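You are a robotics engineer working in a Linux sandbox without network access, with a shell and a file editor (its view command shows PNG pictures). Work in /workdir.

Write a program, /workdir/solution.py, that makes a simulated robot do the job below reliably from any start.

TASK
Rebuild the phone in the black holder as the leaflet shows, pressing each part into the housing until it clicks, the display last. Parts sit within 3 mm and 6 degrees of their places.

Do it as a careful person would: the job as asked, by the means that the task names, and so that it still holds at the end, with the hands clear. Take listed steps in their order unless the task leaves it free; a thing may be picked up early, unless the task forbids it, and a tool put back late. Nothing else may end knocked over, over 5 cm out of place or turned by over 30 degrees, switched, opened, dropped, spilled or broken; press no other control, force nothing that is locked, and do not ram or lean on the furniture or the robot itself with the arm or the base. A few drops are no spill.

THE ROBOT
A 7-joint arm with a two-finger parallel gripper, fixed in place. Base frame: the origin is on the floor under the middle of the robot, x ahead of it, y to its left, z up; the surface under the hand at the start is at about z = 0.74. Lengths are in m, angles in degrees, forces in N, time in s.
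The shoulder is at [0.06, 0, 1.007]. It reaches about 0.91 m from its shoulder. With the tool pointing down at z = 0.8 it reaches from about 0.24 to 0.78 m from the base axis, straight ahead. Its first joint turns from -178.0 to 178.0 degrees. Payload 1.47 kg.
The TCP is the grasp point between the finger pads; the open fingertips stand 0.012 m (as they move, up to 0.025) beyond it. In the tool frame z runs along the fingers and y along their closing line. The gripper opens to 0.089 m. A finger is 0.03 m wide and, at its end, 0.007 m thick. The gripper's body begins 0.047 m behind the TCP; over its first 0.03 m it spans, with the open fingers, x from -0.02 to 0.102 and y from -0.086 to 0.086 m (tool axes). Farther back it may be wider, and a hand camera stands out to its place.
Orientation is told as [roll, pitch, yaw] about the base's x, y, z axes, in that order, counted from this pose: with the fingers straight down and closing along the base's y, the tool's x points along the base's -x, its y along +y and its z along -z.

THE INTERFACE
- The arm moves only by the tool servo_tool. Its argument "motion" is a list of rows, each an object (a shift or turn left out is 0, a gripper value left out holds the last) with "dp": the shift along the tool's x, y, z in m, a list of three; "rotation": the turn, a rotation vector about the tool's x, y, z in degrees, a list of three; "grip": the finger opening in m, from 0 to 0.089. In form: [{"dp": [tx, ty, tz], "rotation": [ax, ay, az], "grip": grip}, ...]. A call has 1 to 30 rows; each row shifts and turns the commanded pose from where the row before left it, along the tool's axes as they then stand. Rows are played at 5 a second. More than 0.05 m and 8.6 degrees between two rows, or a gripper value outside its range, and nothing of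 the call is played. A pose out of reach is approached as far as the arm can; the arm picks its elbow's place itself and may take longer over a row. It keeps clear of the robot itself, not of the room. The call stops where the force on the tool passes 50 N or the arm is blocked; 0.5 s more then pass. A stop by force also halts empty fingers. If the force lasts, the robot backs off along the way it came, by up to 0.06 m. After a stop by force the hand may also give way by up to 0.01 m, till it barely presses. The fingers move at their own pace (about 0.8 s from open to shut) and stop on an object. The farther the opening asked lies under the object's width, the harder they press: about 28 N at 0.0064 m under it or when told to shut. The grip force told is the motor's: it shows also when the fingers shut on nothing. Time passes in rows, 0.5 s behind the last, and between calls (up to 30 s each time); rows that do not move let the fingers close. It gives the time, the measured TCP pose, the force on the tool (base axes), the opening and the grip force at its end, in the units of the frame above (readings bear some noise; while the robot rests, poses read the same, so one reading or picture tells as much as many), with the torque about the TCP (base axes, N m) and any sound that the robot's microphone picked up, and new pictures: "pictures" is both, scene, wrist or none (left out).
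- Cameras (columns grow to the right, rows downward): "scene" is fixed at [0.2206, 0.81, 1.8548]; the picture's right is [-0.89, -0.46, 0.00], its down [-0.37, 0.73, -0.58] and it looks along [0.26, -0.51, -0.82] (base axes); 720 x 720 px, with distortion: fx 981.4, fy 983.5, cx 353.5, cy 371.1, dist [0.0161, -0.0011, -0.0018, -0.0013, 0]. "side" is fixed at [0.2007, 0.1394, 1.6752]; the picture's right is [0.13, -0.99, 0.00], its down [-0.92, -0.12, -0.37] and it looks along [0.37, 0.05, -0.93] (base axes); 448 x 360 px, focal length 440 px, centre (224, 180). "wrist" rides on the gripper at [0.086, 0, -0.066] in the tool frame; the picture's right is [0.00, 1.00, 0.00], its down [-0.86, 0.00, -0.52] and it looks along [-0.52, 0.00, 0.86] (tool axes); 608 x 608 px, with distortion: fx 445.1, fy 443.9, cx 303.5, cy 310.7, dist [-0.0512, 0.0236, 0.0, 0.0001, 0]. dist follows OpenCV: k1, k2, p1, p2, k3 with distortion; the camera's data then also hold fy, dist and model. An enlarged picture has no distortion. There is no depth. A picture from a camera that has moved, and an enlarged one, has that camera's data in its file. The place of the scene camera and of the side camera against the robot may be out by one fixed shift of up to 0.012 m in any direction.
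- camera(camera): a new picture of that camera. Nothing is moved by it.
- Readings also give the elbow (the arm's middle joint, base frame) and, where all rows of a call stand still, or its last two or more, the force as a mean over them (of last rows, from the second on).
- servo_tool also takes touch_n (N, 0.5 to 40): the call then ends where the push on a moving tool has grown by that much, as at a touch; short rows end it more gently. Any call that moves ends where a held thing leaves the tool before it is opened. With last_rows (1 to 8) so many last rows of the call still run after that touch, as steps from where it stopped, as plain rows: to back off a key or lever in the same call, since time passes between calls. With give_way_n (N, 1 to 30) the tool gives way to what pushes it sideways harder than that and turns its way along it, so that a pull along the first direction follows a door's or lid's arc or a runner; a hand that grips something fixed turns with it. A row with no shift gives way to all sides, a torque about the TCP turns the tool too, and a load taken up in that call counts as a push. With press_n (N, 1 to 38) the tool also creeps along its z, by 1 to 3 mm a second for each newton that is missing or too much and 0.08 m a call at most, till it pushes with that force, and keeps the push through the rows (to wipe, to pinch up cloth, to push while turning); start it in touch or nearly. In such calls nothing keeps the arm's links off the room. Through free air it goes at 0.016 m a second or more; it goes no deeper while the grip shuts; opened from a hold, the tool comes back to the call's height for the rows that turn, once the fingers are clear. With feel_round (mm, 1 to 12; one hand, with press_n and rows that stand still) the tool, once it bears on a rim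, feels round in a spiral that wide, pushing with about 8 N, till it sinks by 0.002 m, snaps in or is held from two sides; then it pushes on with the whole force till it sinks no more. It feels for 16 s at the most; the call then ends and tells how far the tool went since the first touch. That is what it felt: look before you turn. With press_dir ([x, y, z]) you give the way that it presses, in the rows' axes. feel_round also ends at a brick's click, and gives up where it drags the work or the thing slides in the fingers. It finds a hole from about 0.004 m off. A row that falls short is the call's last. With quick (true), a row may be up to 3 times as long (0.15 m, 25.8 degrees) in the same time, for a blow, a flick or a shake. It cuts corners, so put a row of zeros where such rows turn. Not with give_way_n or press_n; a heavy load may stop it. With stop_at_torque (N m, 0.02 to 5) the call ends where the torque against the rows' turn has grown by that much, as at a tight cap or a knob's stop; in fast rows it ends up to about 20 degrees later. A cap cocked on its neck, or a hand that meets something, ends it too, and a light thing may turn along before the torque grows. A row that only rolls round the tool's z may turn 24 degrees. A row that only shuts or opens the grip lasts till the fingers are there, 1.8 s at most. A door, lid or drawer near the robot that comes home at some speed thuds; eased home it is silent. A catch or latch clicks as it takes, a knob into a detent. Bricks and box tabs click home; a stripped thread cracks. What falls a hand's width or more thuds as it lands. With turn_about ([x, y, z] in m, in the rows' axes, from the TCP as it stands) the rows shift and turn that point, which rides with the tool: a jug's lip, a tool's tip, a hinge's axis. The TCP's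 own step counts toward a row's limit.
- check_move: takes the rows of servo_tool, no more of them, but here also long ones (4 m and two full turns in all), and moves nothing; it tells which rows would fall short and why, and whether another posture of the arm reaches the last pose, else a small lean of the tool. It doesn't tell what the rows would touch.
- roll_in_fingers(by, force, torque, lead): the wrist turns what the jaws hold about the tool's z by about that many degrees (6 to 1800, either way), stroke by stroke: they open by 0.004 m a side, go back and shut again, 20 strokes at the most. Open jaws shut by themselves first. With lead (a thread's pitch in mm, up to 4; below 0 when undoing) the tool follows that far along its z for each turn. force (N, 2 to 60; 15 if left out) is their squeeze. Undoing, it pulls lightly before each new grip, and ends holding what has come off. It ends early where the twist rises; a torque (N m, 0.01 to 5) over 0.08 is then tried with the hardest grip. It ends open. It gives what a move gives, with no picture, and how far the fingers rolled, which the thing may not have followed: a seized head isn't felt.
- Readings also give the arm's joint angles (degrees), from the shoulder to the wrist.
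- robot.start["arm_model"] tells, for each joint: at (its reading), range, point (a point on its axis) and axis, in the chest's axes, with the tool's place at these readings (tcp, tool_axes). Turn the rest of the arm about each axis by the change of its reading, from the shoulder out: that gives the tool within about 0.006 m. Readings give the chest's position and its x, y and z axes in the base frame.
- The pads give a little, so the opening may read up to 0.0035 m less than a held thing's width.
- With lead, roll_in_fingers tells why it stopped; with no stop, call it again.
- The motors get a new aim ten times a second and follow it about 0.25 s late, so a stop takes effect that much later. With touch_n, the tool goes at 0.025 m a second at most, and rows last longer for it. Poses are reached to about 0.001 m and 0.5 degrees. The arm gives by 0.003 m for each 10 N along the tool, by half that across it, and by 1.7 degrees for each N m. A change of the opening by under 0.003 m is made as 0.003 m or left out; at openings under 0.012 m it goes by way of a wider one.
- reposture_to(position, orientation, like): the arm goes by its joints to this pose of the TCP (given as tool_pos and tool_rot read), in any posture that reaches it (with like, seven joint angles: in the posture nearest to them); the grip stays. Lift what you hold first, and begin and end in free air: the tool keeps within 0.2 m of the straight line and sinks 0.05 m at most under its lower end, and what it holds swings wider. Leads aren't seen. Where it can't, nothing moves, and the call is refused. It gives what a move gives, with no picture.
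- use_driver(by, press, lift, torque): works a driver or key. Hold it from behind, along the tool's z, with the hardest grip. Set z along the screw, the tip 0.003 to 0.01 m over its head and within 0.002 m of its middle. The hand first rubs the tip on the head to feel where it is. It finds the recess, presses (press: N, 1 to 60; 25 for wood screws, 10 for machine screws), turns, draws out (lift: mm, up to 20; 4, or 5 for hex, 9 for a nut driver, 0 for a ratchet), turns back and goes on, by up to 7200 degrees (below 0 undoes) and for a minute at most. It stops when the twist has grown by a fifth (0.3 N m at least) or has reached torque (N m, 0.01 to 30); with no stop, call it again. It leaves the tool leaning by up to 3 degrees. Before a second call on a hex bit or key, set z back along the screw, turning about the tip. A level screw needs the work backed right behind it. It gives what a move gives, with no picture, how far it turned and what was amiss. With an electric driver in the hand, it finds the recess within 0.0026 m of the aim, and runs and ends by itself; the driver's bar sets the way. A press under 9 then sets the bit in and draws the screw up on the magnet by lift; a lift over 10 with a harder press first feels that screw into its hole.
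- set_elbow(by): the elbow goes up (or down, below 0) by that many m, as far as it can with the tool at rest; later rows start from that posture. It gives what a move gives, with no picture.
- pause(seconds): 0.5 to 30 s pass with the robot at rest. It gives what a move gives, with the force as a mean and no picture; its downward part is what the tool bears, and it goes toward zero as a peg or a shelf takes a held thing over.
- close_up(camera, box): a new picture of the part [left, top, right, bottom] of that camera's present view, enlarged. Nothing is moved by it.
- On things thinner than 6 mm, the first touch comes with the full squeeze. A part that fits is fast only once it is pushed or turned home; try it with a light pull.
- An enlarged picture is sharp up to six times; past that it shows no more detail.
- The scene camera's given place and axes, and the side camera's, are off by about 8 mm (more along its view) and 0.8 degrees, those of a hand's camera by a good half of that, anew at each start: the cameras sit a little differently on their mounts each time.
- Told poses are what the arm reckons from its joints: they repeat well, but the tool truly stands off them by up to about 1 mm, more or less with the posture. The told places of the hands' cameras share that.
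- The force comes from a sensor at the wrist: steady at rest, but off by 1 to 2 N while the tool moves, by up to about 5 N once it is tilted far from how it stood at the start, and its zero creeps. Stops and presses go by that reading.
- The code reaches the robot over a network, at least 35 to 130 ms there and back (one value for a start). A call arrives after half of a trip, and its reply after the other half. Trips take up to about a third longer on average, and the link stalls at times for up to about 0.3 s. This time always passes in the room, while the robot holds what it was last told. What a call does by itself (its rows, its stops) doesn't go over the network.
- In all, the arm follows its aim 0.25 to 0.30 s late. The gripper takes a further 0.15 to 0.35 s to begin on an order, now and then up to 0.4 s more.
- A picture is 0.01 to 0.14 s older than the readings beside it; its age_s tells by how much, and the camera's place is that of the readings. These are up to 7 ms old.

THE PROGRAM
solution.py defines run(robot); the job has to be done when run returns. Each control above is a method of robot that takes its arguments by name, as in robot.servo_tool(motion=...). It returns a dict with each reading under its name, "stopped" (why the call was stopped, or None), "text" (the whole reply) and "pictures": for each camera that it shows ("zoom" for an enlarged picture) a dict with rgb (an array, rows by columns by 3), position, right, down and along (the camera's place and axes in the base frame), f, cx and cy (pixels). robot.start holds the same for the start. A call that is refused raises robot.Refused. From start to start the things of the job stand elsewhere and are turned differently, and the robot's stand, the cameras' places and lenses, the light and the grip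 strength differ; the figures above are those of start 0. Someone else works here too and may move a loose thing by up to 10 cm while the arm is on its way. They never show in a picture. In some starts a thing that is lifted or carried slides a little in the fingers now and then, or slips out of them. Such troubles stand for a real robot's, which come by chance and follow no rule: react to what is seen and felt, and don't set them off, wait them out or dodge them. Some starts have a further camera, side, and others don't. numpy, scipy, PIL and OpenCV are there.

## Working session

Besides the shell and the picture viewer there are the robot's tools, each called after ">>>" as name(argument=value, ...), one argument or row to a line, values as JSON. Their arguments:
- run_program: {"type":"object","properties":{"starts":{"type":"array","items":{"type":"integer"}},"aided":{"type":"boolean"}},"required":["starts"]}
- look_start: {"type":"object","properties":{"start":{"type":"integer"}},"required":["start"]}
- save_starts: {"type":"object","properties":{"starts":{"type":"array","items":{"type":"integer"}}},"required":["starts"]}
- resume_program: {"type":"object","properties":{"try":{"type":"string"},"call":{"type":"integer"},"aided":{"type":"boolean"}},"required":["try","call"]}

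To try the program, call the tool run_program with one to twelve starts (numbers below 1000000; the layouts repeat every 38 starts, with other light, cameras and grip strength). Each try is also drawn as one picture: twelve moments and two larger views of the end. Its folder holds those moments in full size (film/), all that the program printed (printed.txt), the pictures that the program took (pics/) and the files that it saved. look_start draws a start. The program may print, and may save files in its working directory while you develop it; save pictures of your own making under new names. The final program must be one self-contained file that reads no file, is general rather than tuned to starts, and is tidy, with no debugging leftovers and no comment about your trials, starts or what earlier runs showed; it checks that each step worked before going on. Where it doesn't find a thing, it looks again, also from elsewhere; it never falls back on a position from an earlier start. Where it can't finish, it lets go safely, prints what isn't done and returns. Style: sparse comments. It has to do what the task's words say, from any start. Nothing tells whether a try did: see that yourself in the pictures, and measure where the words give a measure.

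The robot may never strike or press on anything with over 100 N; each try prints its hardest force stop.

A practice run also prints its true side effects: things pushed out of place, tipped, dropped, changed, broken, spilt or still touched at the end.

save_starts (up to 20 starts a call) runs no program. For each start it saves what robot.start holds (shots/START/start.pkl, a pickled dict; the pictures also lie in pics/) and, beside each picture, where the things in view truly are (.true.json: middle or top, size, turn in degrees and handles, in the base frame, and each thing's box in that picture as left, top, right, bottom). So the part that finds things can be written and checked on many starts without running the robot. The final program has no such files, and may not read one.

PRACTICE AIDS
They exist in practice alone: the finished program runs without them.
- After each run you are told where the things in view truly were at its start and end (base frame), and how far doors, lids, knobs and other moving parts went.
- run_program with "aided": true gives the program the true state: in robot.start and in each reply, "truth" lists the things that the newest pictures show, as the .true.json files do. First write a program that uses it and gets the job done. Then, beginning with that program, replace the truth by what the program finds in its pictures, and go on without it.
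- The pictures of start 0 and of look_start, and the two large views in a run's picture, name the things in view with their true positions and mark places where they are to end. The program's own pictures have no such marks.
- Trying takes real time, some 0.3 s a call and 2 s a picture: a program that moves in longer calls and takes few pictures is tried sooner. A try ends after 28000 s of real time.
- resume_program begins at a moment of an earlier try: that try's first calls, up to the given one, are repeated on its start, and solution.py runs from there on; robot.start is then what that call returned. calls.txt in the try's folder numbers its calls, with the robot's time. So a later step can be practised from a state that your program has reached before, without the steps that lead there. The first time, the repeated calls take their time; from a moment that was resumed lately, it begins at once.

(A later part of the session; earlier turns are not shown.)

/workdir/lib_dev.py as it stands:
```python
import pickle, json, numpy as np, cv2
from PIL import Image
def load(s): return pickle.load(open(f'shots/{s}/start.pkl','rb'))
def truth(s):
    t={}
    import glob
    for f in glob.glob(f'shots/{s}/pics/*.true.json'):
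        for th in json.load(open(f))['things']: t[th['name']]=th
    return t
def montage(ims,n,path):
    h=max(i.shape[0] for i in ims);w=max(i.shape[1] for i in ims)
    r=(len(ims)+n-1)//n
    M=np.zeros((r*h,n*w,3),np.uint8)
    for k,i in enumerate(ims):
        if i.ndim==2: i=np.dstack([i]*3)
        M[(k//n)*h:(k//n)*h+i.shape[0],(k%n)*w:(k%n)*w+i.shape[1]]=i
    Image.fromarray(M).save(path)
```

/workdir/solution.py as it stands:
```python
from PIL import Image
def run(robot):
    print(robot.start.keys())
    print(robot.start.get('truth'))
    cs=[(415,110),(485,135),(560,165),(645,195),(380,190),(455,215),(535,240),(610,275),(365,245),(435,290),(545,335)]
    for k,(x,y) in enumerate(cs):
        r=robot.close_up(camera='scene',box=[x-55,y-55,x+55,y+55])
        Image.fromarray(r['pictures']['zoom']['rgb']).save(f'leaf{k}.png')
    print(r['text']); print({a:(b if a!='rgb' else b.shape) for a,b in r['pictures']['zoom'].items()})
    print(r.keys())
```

View /workdir/m.png

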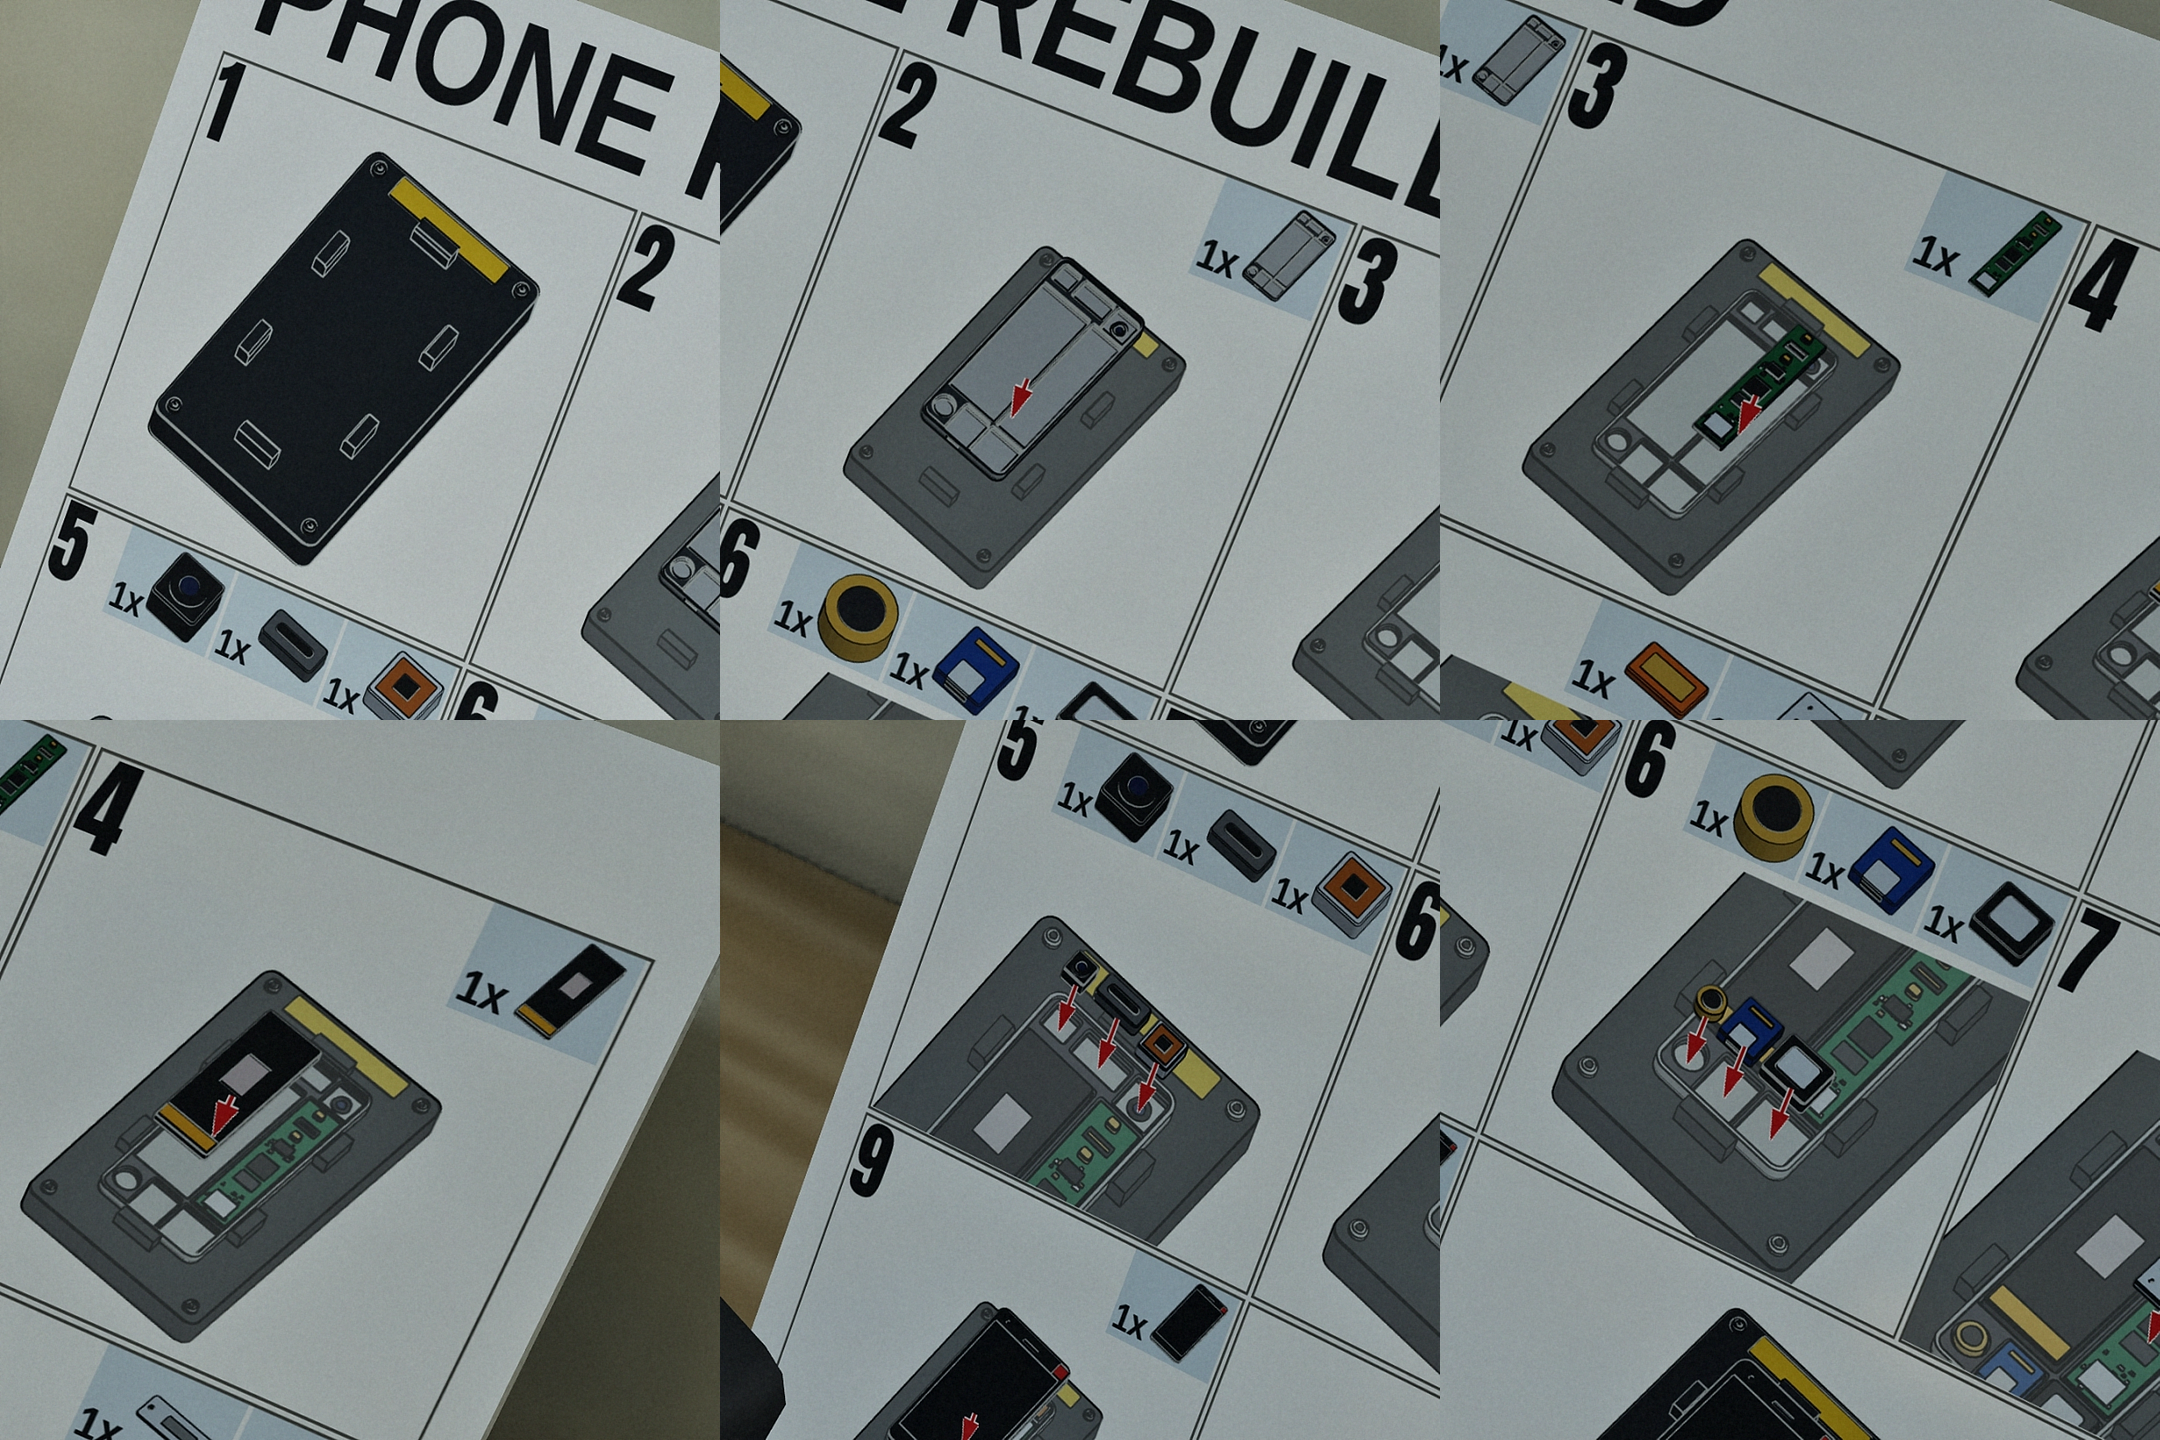

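View /workdir/m2.png

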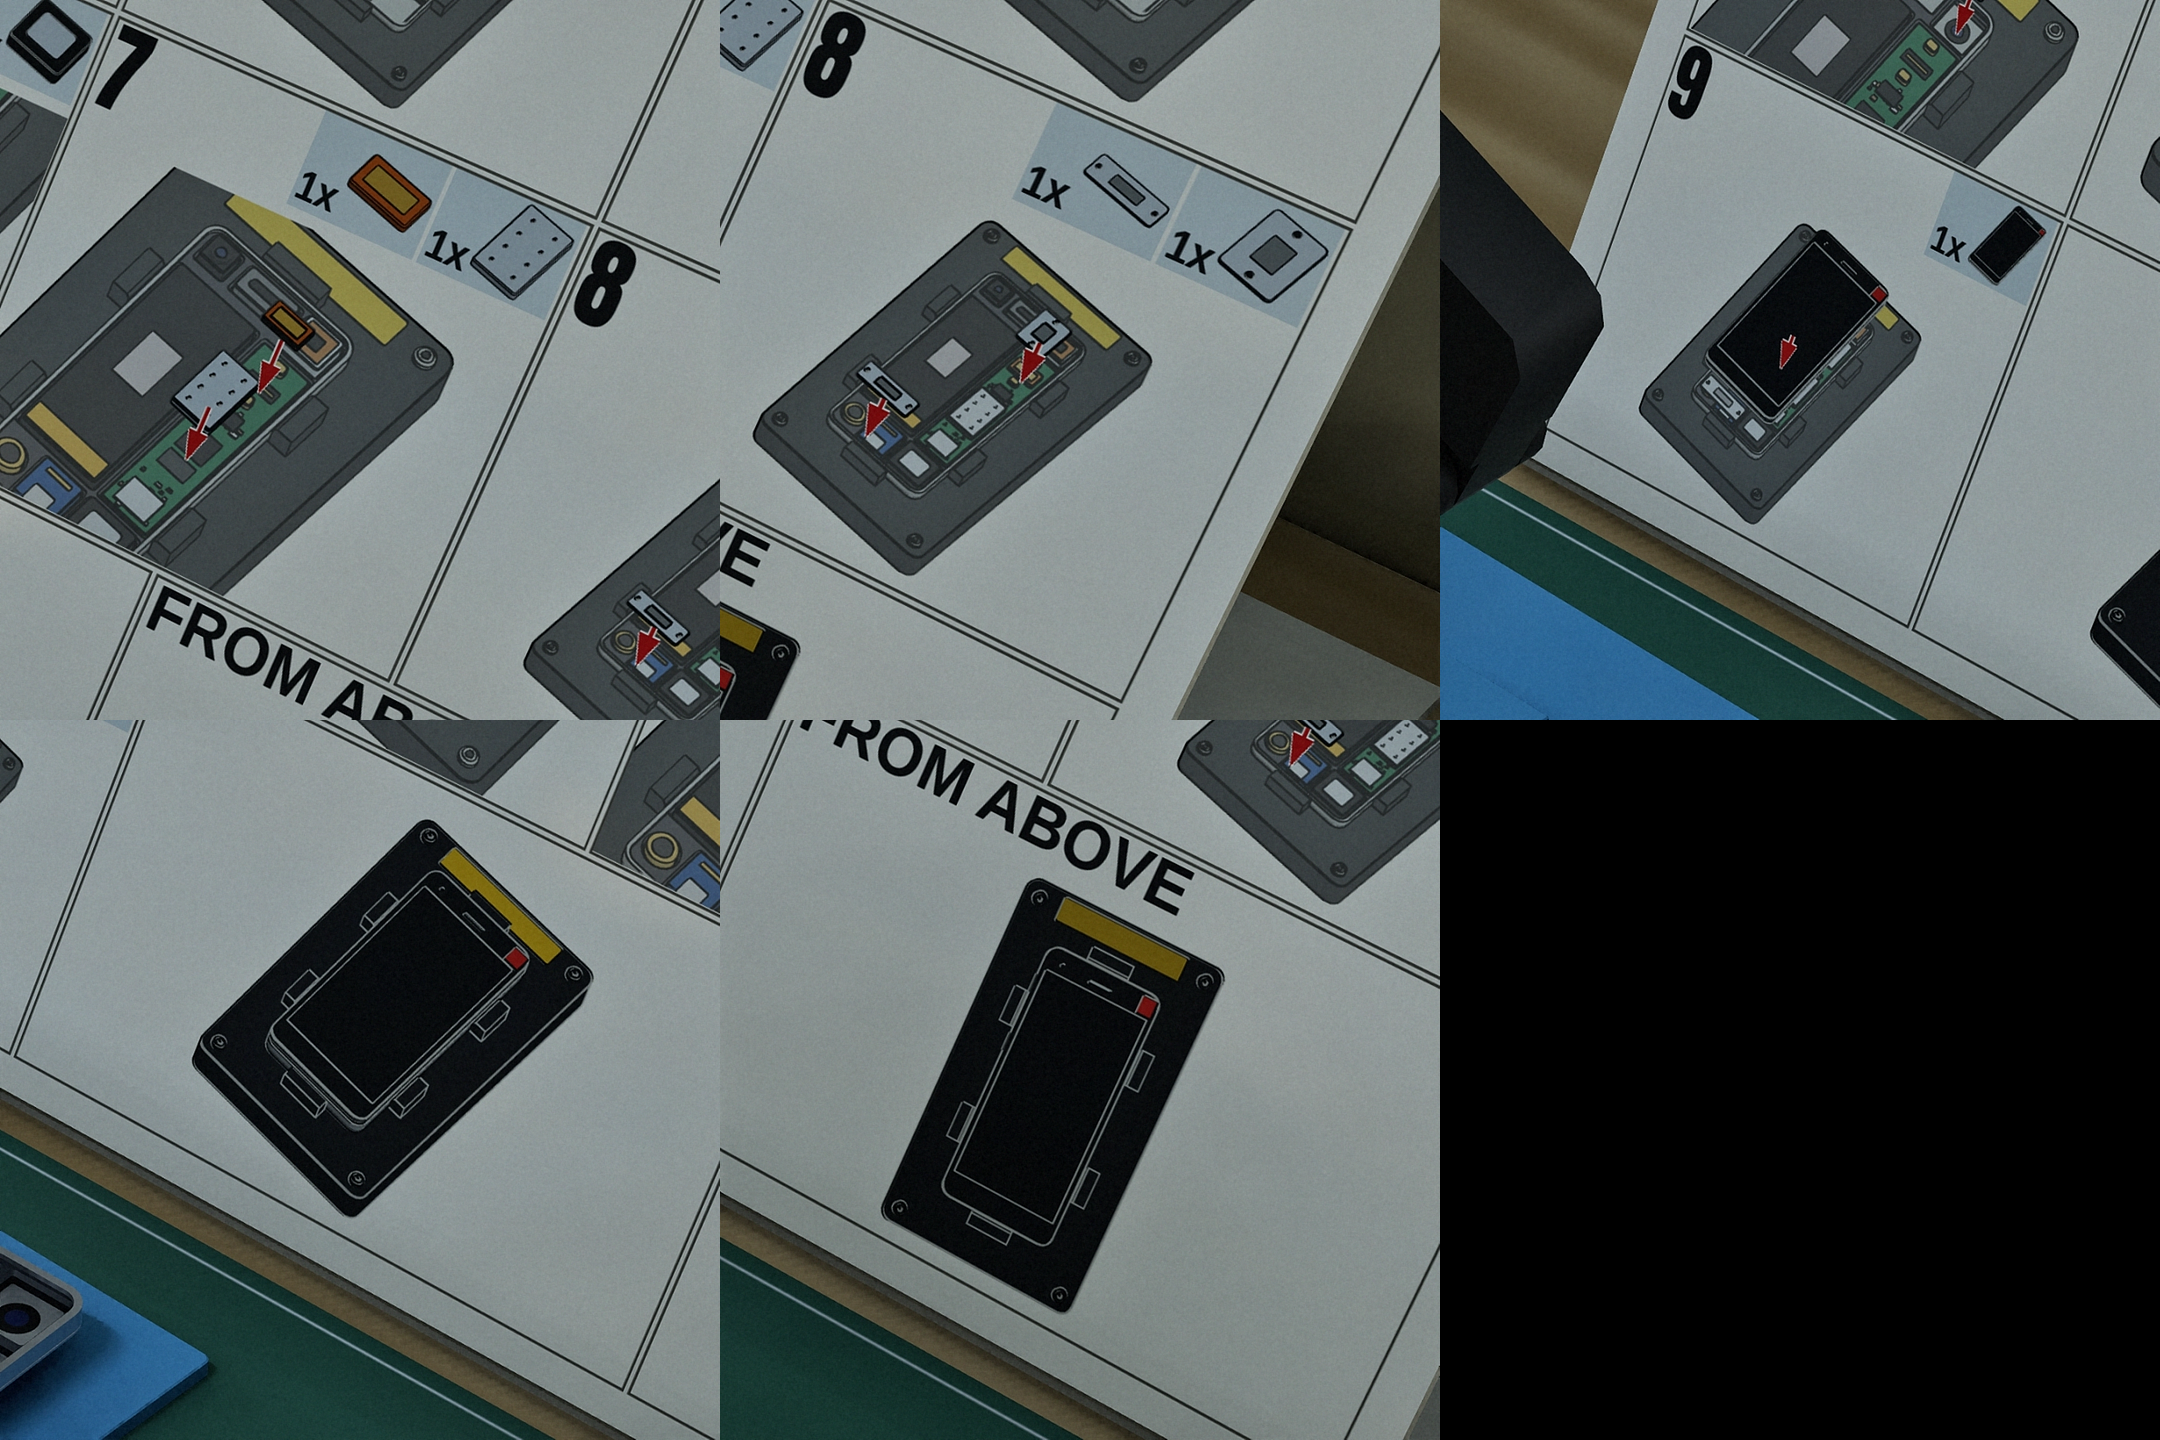

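View /workdir/runs/003_start10/film.png

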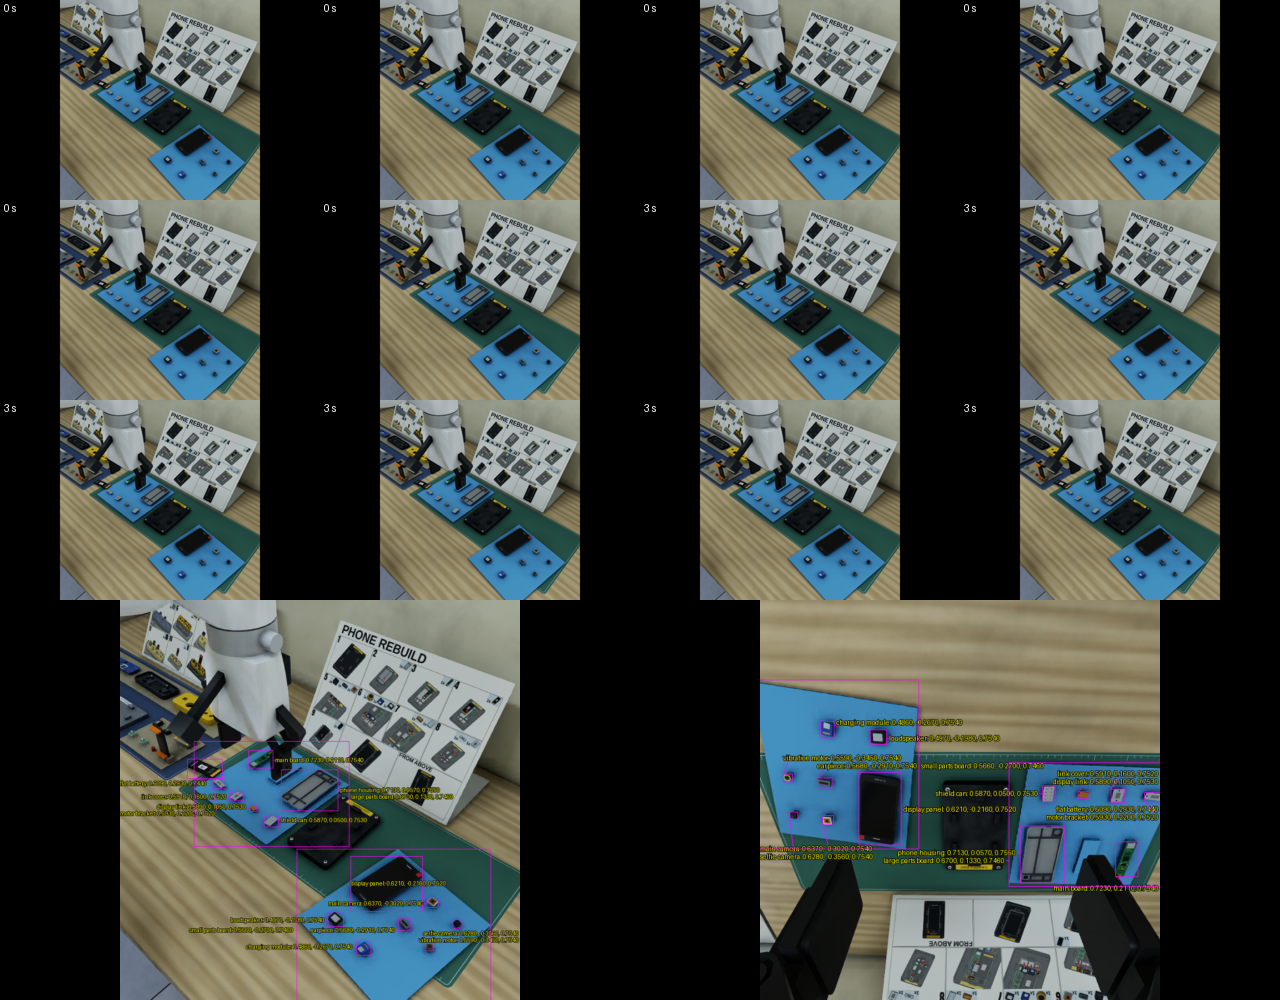

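```bash
cd /workdir; cat > base0.py <<'E'
import numpy as np, cv2, pickle, time
from PIL import Image
from scipy.spatial.transform import Rotation as Rot
R0=np.diag([-1.,1.,-1.])
def rpy(r,p,y): return Rot.from_euler('xyz',[r,p,y],degrees=True).as_matrix()@R0
class Arm:
    def __init__(s,robot):
        s.r=robot; s.take(robot.start); s.n=0
    def take(s,r):
        if 'tool_pos' in r:
            s.last=r; s.p=np.array(r['tool_pos']); s.R=rpy(*r['tool_rot'])
        return r
    def rows(s,p,R,step=0.04,ang=8,p0=None,Ra=None):
        p0=s.p if p0 is None else p0; Ra=s.R if Ra is None else Ra
        rv=Rot.from_matrix(Ra.T@R).as_rotvec()
        n=max(1,int(np.ceil(max(np.linalg.norm(p-p0)/step,np.degrees(np.linalg.norm(rv))/ang))))
        out=[];Rk=Ra
        for k in range(n):
            out.append({'dp':(Rk.T@(p-p0)/n).tolist(),'rotation':np.degrees(rv/n).tolist()})
            Rk=Rk@Rot.from_rotvec(rv/n).as_matrix()
        return out
    def go(s,p,R=None,grip=None,step=0.04,**kw):
        p=np.array(p,float); R=s.R if R is None else R
        rows=s.rows(p,R,step)
        if grip is not None: rows[0]['grip']=grip
        for i in range(0,len(rows),30):
            r=s.take(s.r.servo_tool(motion=rows[i:i+30],**kw))
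            if r['stopped']: break
        return r
    def servo(s,rows,**kw): return s.take(s.r.servo_tool(motion=rows,**kw))
    def show(s,tag=''):
        r=s.last
        print(tag,r['time_s'],r['tool_pos'],r['tool_rot'],'F',r['ft_force'],'M',r['moment'],'g',r['grip_width'],r['finger_force'],r['stopped'],{k:v for k,v in r.items() if k not in KN})
KN={'stopped', 'text', 'time_s', 'tool_pos', 'tool_rot', 'ft_force', 'moment', 'grip_width', 'finger_force', 'joint angles', 'elbow', 'chest position', 'chest axes', 'truth', 'pictures', 'arm_model'}
CAMP=np.array([0.086,0,-0.066]); CAMR=np.array([[0,1,0],[-0.8559,0,-0.517],[-0.517,0,0.8559]]).T
def zoom(a,P,size,name=None):
    c=(a.R@CAMR).T@(np.array(P)-(a.p+a.R@CAMP))
    u,v=445*c[0]/c[2]+304,445*c[1]/c[2]+304
    h=min(303,max(51,445*size/2/c[2]))
    u=np.clip(u,h,608-h);v=np.clip(v,h,608-h)
    r=a.r.close_up(camera='wrist',box=[int(u-h),int(v-h),int(u-h)+int(2*h),int(v-h)+int(2*h)])
    z=r['pictures']['zoom']
    if name:
        d=dict(z);d['tool_pos']=a.last['tool_pos'];d['tool_rot']=a.last['tool_rot'];d['joints']=a.last['joint angles'];d['grip']=a.last['grip_width']
        pickle.dump(d,open(name+'.pkl','wb'))
    return z
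E
cat > t1.py <<'E'
def run(robot):
    a=Arm(robot)
    T={t['name']:t for t in robot.start['truth']}
    H=np.array(T['phone housing']['centre'])
    for k in range(3):
        r=a.go([0.55,0.0,0.92],rpy(0,0,0)); a.show('go')
    print(r['text'])
    r=a.servo([{}],pictures='wrist'); a.show('still'); print({k:v for k,v in r['pictures']['wrist'].items() if k!='rgb'})
    names=['phone housing','main board','flat battery','display panel','main camera','earpiece','selfie camera','loudspeaker','charging module','vibration motor','shield can','display link','link cover','motor bracket']
    for n in names:
        t=T[n]; P=np.array(t['centre']); s=max(t['size'])
        yaw=(t['yaw']+90+90)%180-90
        d=0.19 if s>0.1 else 0.15
        for j,pitch in enumerate((15,-12)):
            R=rpy(0,pitch,yaw)
            ray=R@np.array([-np.sin(np.radians(15 if j==0 else 33)),0,np.cos(np.radians(15 if j==0 else 33))])
            p=P-ray*(d if j==0 else d+0.02)-R@CAMP
            a.go(p,R); a.servo([{}]); a.show(n)
            zoom(a,P,s*1.4,n.replace(' ','_')+str(j))
        a.go(a.p+[0,0,0.04])
E
cat base0.py t1.py > solution.py
```

```text
(no output)
```

>>> run_program(
  starts=[19],
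  aided=true,
)

```text
start 19: the program ran to its end; ended at 103 s after 102 calls; force stops 0; side effects: none; picture: runs/004_start19/film.png
truly, at the start (base frame, m): phone housing middle [0.684, 0.01, 0.755], turned -87.0 degrees; main board middle [0.686, 0.165, 0.754], turned -87.0 degrees; flat battery middle [0.433, -0.02, 0.742], turned -21.0 degrees; main camera middle [0.634, -0.323, 0.754], turned -80.0 degrees; earpiece middle [0.564, -0.328, 0.754], turned -90.0 degrees; selfie camera middle [0.638, -0.378, 0.754], turned -91.0 degrees; loudspeaker middle [0.474, -0.255, 0.754], turned -81.0 degrees; charging module middle [0.479, -0.324, 0.754], turned -92.0 degrees; vibration motor middle [0.568, -0.383, 0.754], turned -86.0 degrees; shield can middle [0.559, -0.003, 0.753], turned -85.0 degrees; display link middle [0.558, 0.052, 0.753], turned -94.0 degrees; link cover middle [0.557, 0.107, 0.752], turned -86.0 degrees; motor bracket middle [0.555, 0.167, 0.752], turned -93.0 degrees; display panel middle [0.598, -0.244, 0.752], turned -88.0 degrees; small parts board middle [0.558, -0.309, 0.746], turned -86.0 degrees
truly, at the end (base frame, m): phone housing middle [0.684, 0.01, 0.755], turned -87.0 degrees; main board middle [0.686, 0.165, 0.754], turned -87.0 degrees; flat battery middle [0.433, -0.02, 0.742], turned -21.0 degrees; main camera middle [0.634, -0.323, 0.754], turned -80.0 degrees; earpiece middle [0.564, -0.328, 0.754], turned -90.0 degrees; selfie camera middle [0.638, -0.378, 0.754], turned -91.0 degrees; loudspeaker middle [0.474, -0.255, 0.754], turned -81.0 degrees; charging module middle [0.479, -0.324, 0.754], turned -92.0 degrees; vibration motor middle [0.568, -0.383, 0.754], turned -86.0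 degrees; shield can middle [0.559, -0.003, 0.753], turned -85.0 degrees; display link middle [0.558, 0.052, 0.753], turned -94.0 degrees; link cover middle [0.557, 0.107, 0.752], turned -86.0 degrees; motor bracket middle [0.555, 0.167, 0.752], turned -93.0 degrees; display panel middle [0.598, -0.244, 0.752], turned -88.0 degrees; phone clip middle [0.516, 0.338, 0.788], turned -90.0 degrees; large parts board middle [0.637, 0.084, 0.746], turned -89.0 degrees
 0.0 None {'mean force': [0.13, 0.22, 0.02], "joints allow a turn about the tool's z of": [50.0, -350.0]}
charging module 66.8 [0.4566, -0.3245, 0.8271] [0.0, -12.4, -1.7] F [0.1, 0.0, -0.2] M [0.0, 0.02, 0.0] g 0.0888 0.1 None {'mean force': [0.16, -0.04, 0.01], "joints allow a turn about the tool's z of": [80.0, -350.0]}
vibration motor 71.6 [0.6201, -0.3749, 0.822] [0.0, 13.2, 3.8] F [-0.1, 0.2, -0.1] M [-0.03, -0.02, 0.01] g 0.0888 0.0 None {'mean force': [-0.04, 0.16, -0.11], "joints allow a turn about the tool's z of": [30.0, -320.0]}
vibration motor 75.1 [0.546, -0.3843, 0.8262] [0.2, -12.0, 3.9] F [-0.2, 0.1, -0.2] M [0.0, -0.03, 0.0] g 0.0888 0.0 None {'mean force': [-0.19, 0.1, -0.13], "joints allow a turn about the tool's z of": [60.0, -340.0]}
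shield can 79.8 [0.6265, 0.0028, 0.8163] [-0.1, 15.0, 4.9] F [-0.1, 0.4, -0.2] M [-0.05, -0.01, 0.01] g 0.0888 0.0 None {'mean force': [-0.09, 0.35, -0.15], "joints allow a turn about the tool's z of": [10.0, -360.0]}
shield can 82.3 [0.5365, -0.0048, 0.8264] [-0.2, -12.1, 4.9] F [0.0, 0.2, -0.2] M [-0.02, 0.01, 0.0] g 0.0888 0.1 None {'mean force': [0.12, 0.22, -0.18], "joints allow a turn about the tool's z of": [10.0, -360.0]}
display link 87.4 [0.6234, 0.0478, 0.8172] [0.0, 15.0, -4.0] F [-0.1, 0.3, -0.2] M [-0.04, -0.02, 0.01] g 0.0888 0.0 None {'mean force': [-0.13, 0.23, -0.18], "joints allow a turn about the tool's z of": [0.0, -360.0]}
display link 90.0 [0.5358, 0.0532, 0.8262] [0.2, -11.7, -4.1] F [0.1, -0.1, -0.1] M [0.02, 0.02, 0.01] g 0.0888 0.0 None {'mean force': [0.08, -0.13, -0.16], "joints allow a turn about the tool's z of": [30.0, -360.0]}
link cover 93.5 [0.6226, 0.1117, 0.8156] [-0.1, 14.8, 4.2] F [0.0, 0.2, -0.1] M [-0.03, 0.0, 0.0] g 0.0888 0.1 None {'mean force': [-0.01, 0.22, -0.08], "joints allow a turn about the tool's z of": [10.0, -360.0]}
link cover 96.1 [0.5349, 0.1059, 0.8256] [-0.1, -11.7, 4.2] F [0.0, 0.1, -0.2] M [0.0, 0.01, 0.0] g 0.0888 0.1 None {'mean force': [0.04, 0.06, -0.2], "joints allow a turn about the tool's z of": [30.0, -360.0]}
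motor bracket 99.6 [0.6211, 0.1634, 0.8165] [-0.1, 14.9, -3.3] F [0.0, 0.3, -0.1] M [-0.05, 0.01, 0.0] g 0.0888 0.2 None {'mean force': [0.01, 0.3, -0.04], "joints allow a turn about the tool's z of": [0.0, -360.0]}
motor bracket 102.2 [0.533, 0.1676, 0.8254] [0.0, -11.8, -2.9] F [0.1, 0.1, -0.2] M [-0.01, 0.02, -0.01] g 0.0888 0.0 None {'mean force': [0.12, 0.09, -0.32], "joints allow a turn about the tool's z of": [10.0, -360.0]}
```

```bash
cd /workdir; head -50 runs/004_start19/printed.txt | cut -c1-420; head -12 runs/004_start19/calls.txt | cut -c1-200; python3 -c "
from lib_dev import *
L=lambda n:pickle.load(open(f'runs/004_start19/{n}.pkl','rb'))['rgb']
montage([L(n+j) for n in ['phone_housing','main_board','flat_battery'] for j in '01'],3,'m.png')
montage([L(n+'1') for n in ['display_panel','main_camera','earpiece','selfie_camera','loudspeaker','charging_module','vibration_motor','shield_can','display_link','link_cover','motor_bracket']]+[L('display_panel0')],4,'m2.png')
"
```

```text
go 2.0 [0.5499, -0.0005, 0.9193] [-0.1, 0.4, 0.0] F [0.1, -0.3, 0.0] M [0.02, 0.01, 0.01] g 0.0888 0.1 None {"joints allow a turn about the tool's z of": [40.0, -350.0]}
go 2.9 [0.5501, 0.0006, 0.9206] [0.0, -0.6, 0.1] F [0.1, 0.1, 0.0] M [-0.02, 0.02, 0.01] g 0.0888 0.1 None {"joints allow a turn about the tool's z of": [40.0, -350.0]}
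go 3.8 [0.5503, -0.0001, 0.9204] [0.0, 0.2, 0.1] F [0.2, 0.2, 0.1] M [-0.02, 0.02, 0.0] g 0.0888 0.0 None {"joints allow a turn about the tool's z of": [40.0, -350.0]}
time_s: 3.8
tool_pos: [0.5503, -0.0001, 0.9204]
tool_rot: [0.0, 0.2, 0.1]
ft_force: [0.2, 0.2, 0.1]
moment: [-0.02, 0.02, 0.0]
grip_width: 0.0888
finger_force: 0.0
joint angles: [-107.1, -52.8, 86.4, 112.6, 54.0, 79.4, 142.5]
elbow: [0.178, 0.206, 1.187]
joints allow a turn about the tool's z of: [40.0, -350.0]
chest position: [0.0001, 0.0, 1.007]
chest axes: [[1.0, 0.0, 0.0], [0.0, 1.0, 0.0], [0.0, 0.0, 1.0]]
still 4.6 [0.5504, -0.0001, 0.9203] [0.0, 0.2, 0.1] F [0.0, 0.2, -0.1] M [-0.03, 0.0, 0.0] g 0.0888 0.0 None {'mean force': [0.08, 0.32, -0.04], "joints allow a turn about the tool's z of": [40.0, -350.0]}
{'position': array([ 4.634e-01, -3.000e-04,  9.878e-01]), 'right': array([-9.0e-04,  1.0e+00,  1.2e-03]), 'down': array([8.574e-01, 2.000e-04, 5.146e-01]), 'along': array([ 0.5146,  0.0014, -0.8574]), 'f': 445.1, 'cx': 303.5, 'cy': 310.7, 'fy': 443.9, 'dist': array([-0.0512,  0.0236,  0.    ,  0.0001,  0.    ]), 'model': 'radial', 'age_s': 0.016}
phone housing 7.8 [0.7164, 0.0106, 0.8692] [0.2, 12.5, 2.4] F [0.1, -0.1, 0.0] M [0.0, 0.0, -0.01] g 0.0888 0.1 None {'mean force': [0.11, -0.07, 0.09], "joints allow a turn about the tool's z of": [10.0, -350.0]}
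phone housing 10.4 [0.6335, 0.0075, 0.8569] [0.1, -11.8, 2.9] F [-0.3, -0.3, -0.1] M [0.05, -0.03, 0.01] g 0.0888 0.0 None {'mean force': [-0.23, -0.22, 0.06], "joints allow a turn about the tool's z of": [40.0, -340.0]}
main board 14.5 [0.7249, 0.133, 0.8346] [-0.2, 9.0, 3.0] F [0.1, 0.1, 0.1] M [-0.02, 0.01, 0.0] g 0.0888 0.0 None {'mean force': [0.08, 0.16, -0.01], "joints allow a turn about the tool's z of": [0.0, -350.0]}
main board 16.9 [0.664, 0.164, 0.8279] [0.1, -12.0, 2.9] F [0.3, -0.2, 0.1] M [0.04, 0.05, 0.01] g 0.0888 0.0 None {'mean force': [0.24, -0.27, 0.04], "joints allow a turn about the tool's z of": [20.0, -330.0]}
flat battery 21.5 [0.4569, 0.0413, 0.8064] [-0.1, 15.0, 69.1] F [-0.1, 0.1, 0.0] M [-0.02, -0.01, -0.01] g 0.0888 0.0 None {'mean force': [-0.21, 0.1, -0.08], "joints allow a turn about the tool's z of": [100.0, -300.0]}
flat battery 24.0 [0.4254, -0.0409, 0.8163] [0.1, -12.0, 68.7] F [-0.1, -0.1, 0.1] M [0.02, -0.01, 0.02] g 0.0888 0.1 None {'mean force': [-0.1, -0.08, 0.14], "joints allow a turn about the tool's z of": [130.0, -250.0]}
display panel 30.5 [0.6646, -0.2403, 0.8558] [-0.1, 15.1, 2.2] F [0.2, 0.0, -0.2] M [0.0, 0.02, -0.01] g 0.0888 0.1 None {'mean force': [0.14, 0.01, -0.12], "joints allow a turn about the tool's z of": [20.0, -340.0]}
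display panel 33.2 [0.5477, -0.2471, 0.8537] [0.2, -11.7, 2.0] F [0.1, -0.1, 0.0] M [0.02, 0.02, 0.0] g 0.0888 0.1 None {'mean force': [0.09, -0.08, -0.02], "joints allow a turn about the tool's z of": [60.0, -360.0]}
main camera 37.3 [0.6731, -0.2996, 0.8305] [-0.4, 10.5, 8.5] F [0.0, -0.1, 0.2] M [0.01, 0.0, 0.0] g 0.0888 0.0 None {'mean force': [0.07, -0.11, 0.19], "joints allow a turn about the tool's z of": [30.0, -330.0]}
main camera 40.1 [0.612, -0.3272, 0.8274] [0.0, -12.0, 10.0] F [-0.1, -0.3, 0.1] M [0.06, -0.01, 0.01] g 0.0888 0.1 None {'mean force': [-0.14, -0.28, 0.11], "joints allow a turn about the tool's z of": [60.0, -340.0]}
earpiece 45.4 [0.6296, -0.328, 0.8177] [0.3, 14.9, 0.0] F [-0.2, 0.3, -0.1] M [-0.04, -0.04, 0.0] g 0.0888 0.0 None {'mean force': [-0.11, 0.29, 0.03], "joints allow a turn about the tool's z of": [30.0, -330.0]}
earpiece 48.1 [0.5422, -0.3281, 0.8279] [-0.1, -11.9, 0.1] F [0.0, -0.1, -0.5] M [0.02, 0.0, 0.0] g 0.0888 0.0 None {'mean force': [0.04, -0.1, -0.55], "joints allow a turn about the tool's z of": [70.0, -350.0]}
selfie camera 51.9 [0.6525, -0.3631, 0.8337] [0.1, 6.3, -0.7] F [0.0, 0.3, 0.1] M [-0.04, 0.0, 0.01] g 0.0888 0.1 None {'mean force': [0.09, 0.25, 0.09], "joints allow a turn about the tool's z of": [30.0, -330.0]}
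selfie camera 54.4 [0.6157, -0.3776, 0.828] [-0.2, -11.7, -1.0] F [0.3, 0.1, 0.1] M [-0.01, 0.05, -0.01] g 0.0888 0.1 None {'mean force': [0.21, 0.19, 0.08], "joints allow a turn about the tool's z of": [50.0, -350.0]}
loudspeaker 58.3 [0.5391, -0.245, 0.818] [-0.3, 14.9, 9.2] F [0.1, 0.5, -0.2] M [-0.07, 0.01, 0.0] g 0.0888 0.1 None {'mean force': [0.13, 0.37, -0.07], "joints allow a turn about the tool's z of": [60.0, -350.0]}
loudspeaker 60.7 [0.4521, -0.2581, 0.8274] [0.4, -12.0, 8.7] F [0.0, 0.1, -0.3] M [-0.01, 0.0, 0.0] g 0.0888 0.0 None {'mean force': [0.03, 0.03, -0.23], "joints allow a turn about the tool's z of": [60.0, -300.0]}
charging module 64.2 [0.5454, -0.3256, 0.8182] [0.0, 15.2, -2.1] F [0.1, 0.1, 0.1] M [-0.01, 0.01, 0.0] g 0.0888 0.0 None {'mean force': [0.13, 0.22, 0.02], "joints allow a turn about the tool's z of": [50.0, -350.0]}
charging module 66.8 [0.4566, -0.3245, 0.8271] [0.0, -12.4, -1.7] F [0.1, 0.0, -0.2] M [0.0, 0.02, 0.0] g 0.0888 0.1 None {'mean force': [0.16, -0.04, 0.01], "joints allow a turn about the tool's z of": [80.0, -350.0]}
vibration motor 71.6 [0.6201, -0.3749, 0.822] [0.0, 13.2, 3.8] F [-0.1, 0.2, -0.1] M [-0.03, -0.02, 0.01] g 0.0888 0.0 None {'mean force': [-0.04, 0.16, -0.11], "joints allow a turn about the tool's z of": [30.0, -320.0]}
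vibration motor 75.1 [0.546, -0.3843, 0.8262] [0.2, -12.0, 3.9] F [-0.2, 0.1, -0.2] M [0.0, -0.03, 0.0] g 0.0888 0.0 None {'mean force': [-0.19, 0.1, -0.13], "joints allow a turn about the tool's z of": [60.0, -340.0]}
shield can 79.8 [0.6265, 0.0028, 0.8163] [-0.1, 15.0, 4.9] F [-0.1, 0.4, -0.2] M [-0.05, -0.01, 0.01] g 0.0888 0.0 None {'mean force': [-0.09, 0.35, -0.15], "joints allow a turn about the tool's z of": [10.0, -360.0]}
shield can 82.3 [0.5365, -0.0048, 0.8264] [-0.2, -12.1, 4.9] F [0.0, 0.2, -0.2] M [-0.02, 0.01, 0.0] g 0.0888 0.1 None {'mean force': [0.12, 0.22, -0.18], "joints allow a turn about the tool's z of": [10.0, -360.0]}
display link 87.4 [0.6234, 0.0478, 0.8172] [0.0, 15.0, -4.0] F [-0.1, 0.3, -0.2] M [-0.04, -0.02, 0.01] g 0.0888 0.0 None {'mean force': [-0.13, 0.23, -0.18], "joints allow a turn about the tool's z of": [0.0, -360.0]}
display link 90.0 [0.5358, 0.0532, 0.8262] [0.2, -11.7, -4.1] F [0.1, -0.1, -0.1] M [0.02, 0.02, 0.01] g 0.0888 0.0 None {'mean force': [0.08, -0.13, -0.16], "joints allow a turn about the tool's z of": [30.0, -360.0]}
link cover 93.5 [0.6226, 0.1117, 0.8156] [-0.1, 14.8, 4.2] F [0.0, 0.2, -0.1] M [-0.03, 0.0, 0.0] g 0.0888 0.1 None {'mean force': [-0.01, 0.22, -0.08], "joints allow a turn about the tool's z of": [10.0, -360.0]}
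link cover 96.1 [0.5349, 0.1059, 0.8256] [-0.1, -11.7, 4.2] F [0.0, 0.1, -0.2] M [0.0, 0.01, 0.0] g 0.0888 0.1 None {'mean force': [0.04, 0.06, -0.2], "joints allow a turn about the tool's z of": [30.0, -360.0]}
motor bracket 99.6 [0.6211, 0.1634, 0.8165] [-0.1, 14.9, -3.3] F [0.0, 0.3, -0.1] M [-0.05, 0.01, 0.0] g 0.0888 0.2 None {'mean force': [0.01, 0.3, -0.04], "joints allow a turn about the tool's z of": [0.0, -360.0]}
motor bracket 102.2 [0.533, 0.1676, 0.8254] [0.0, -11.8, -2.9] F [0.1, 0.1, -0.2] M [-0.01, 0.02, -0.01] g 0.0888 0.0 None {'mean force': [0.12, 0.09, -0.32], "joints allow a turn about the tool's z of": [10.0, -360.0]}
1 2.0 s servo_tool
2 2.9 s servo_tool
3 3.8 s servo_tool
4 4.6 s servo_tool
5 6.9 s servo_tool
6 7.8 s servo_tool
7 7.9 s close_up
8 9.5 s servo_tool
9 10.4 s servo_tool
10 10.5 s close_up
11 11.6 s servo_tool
12 13.6 s servo_tool
```

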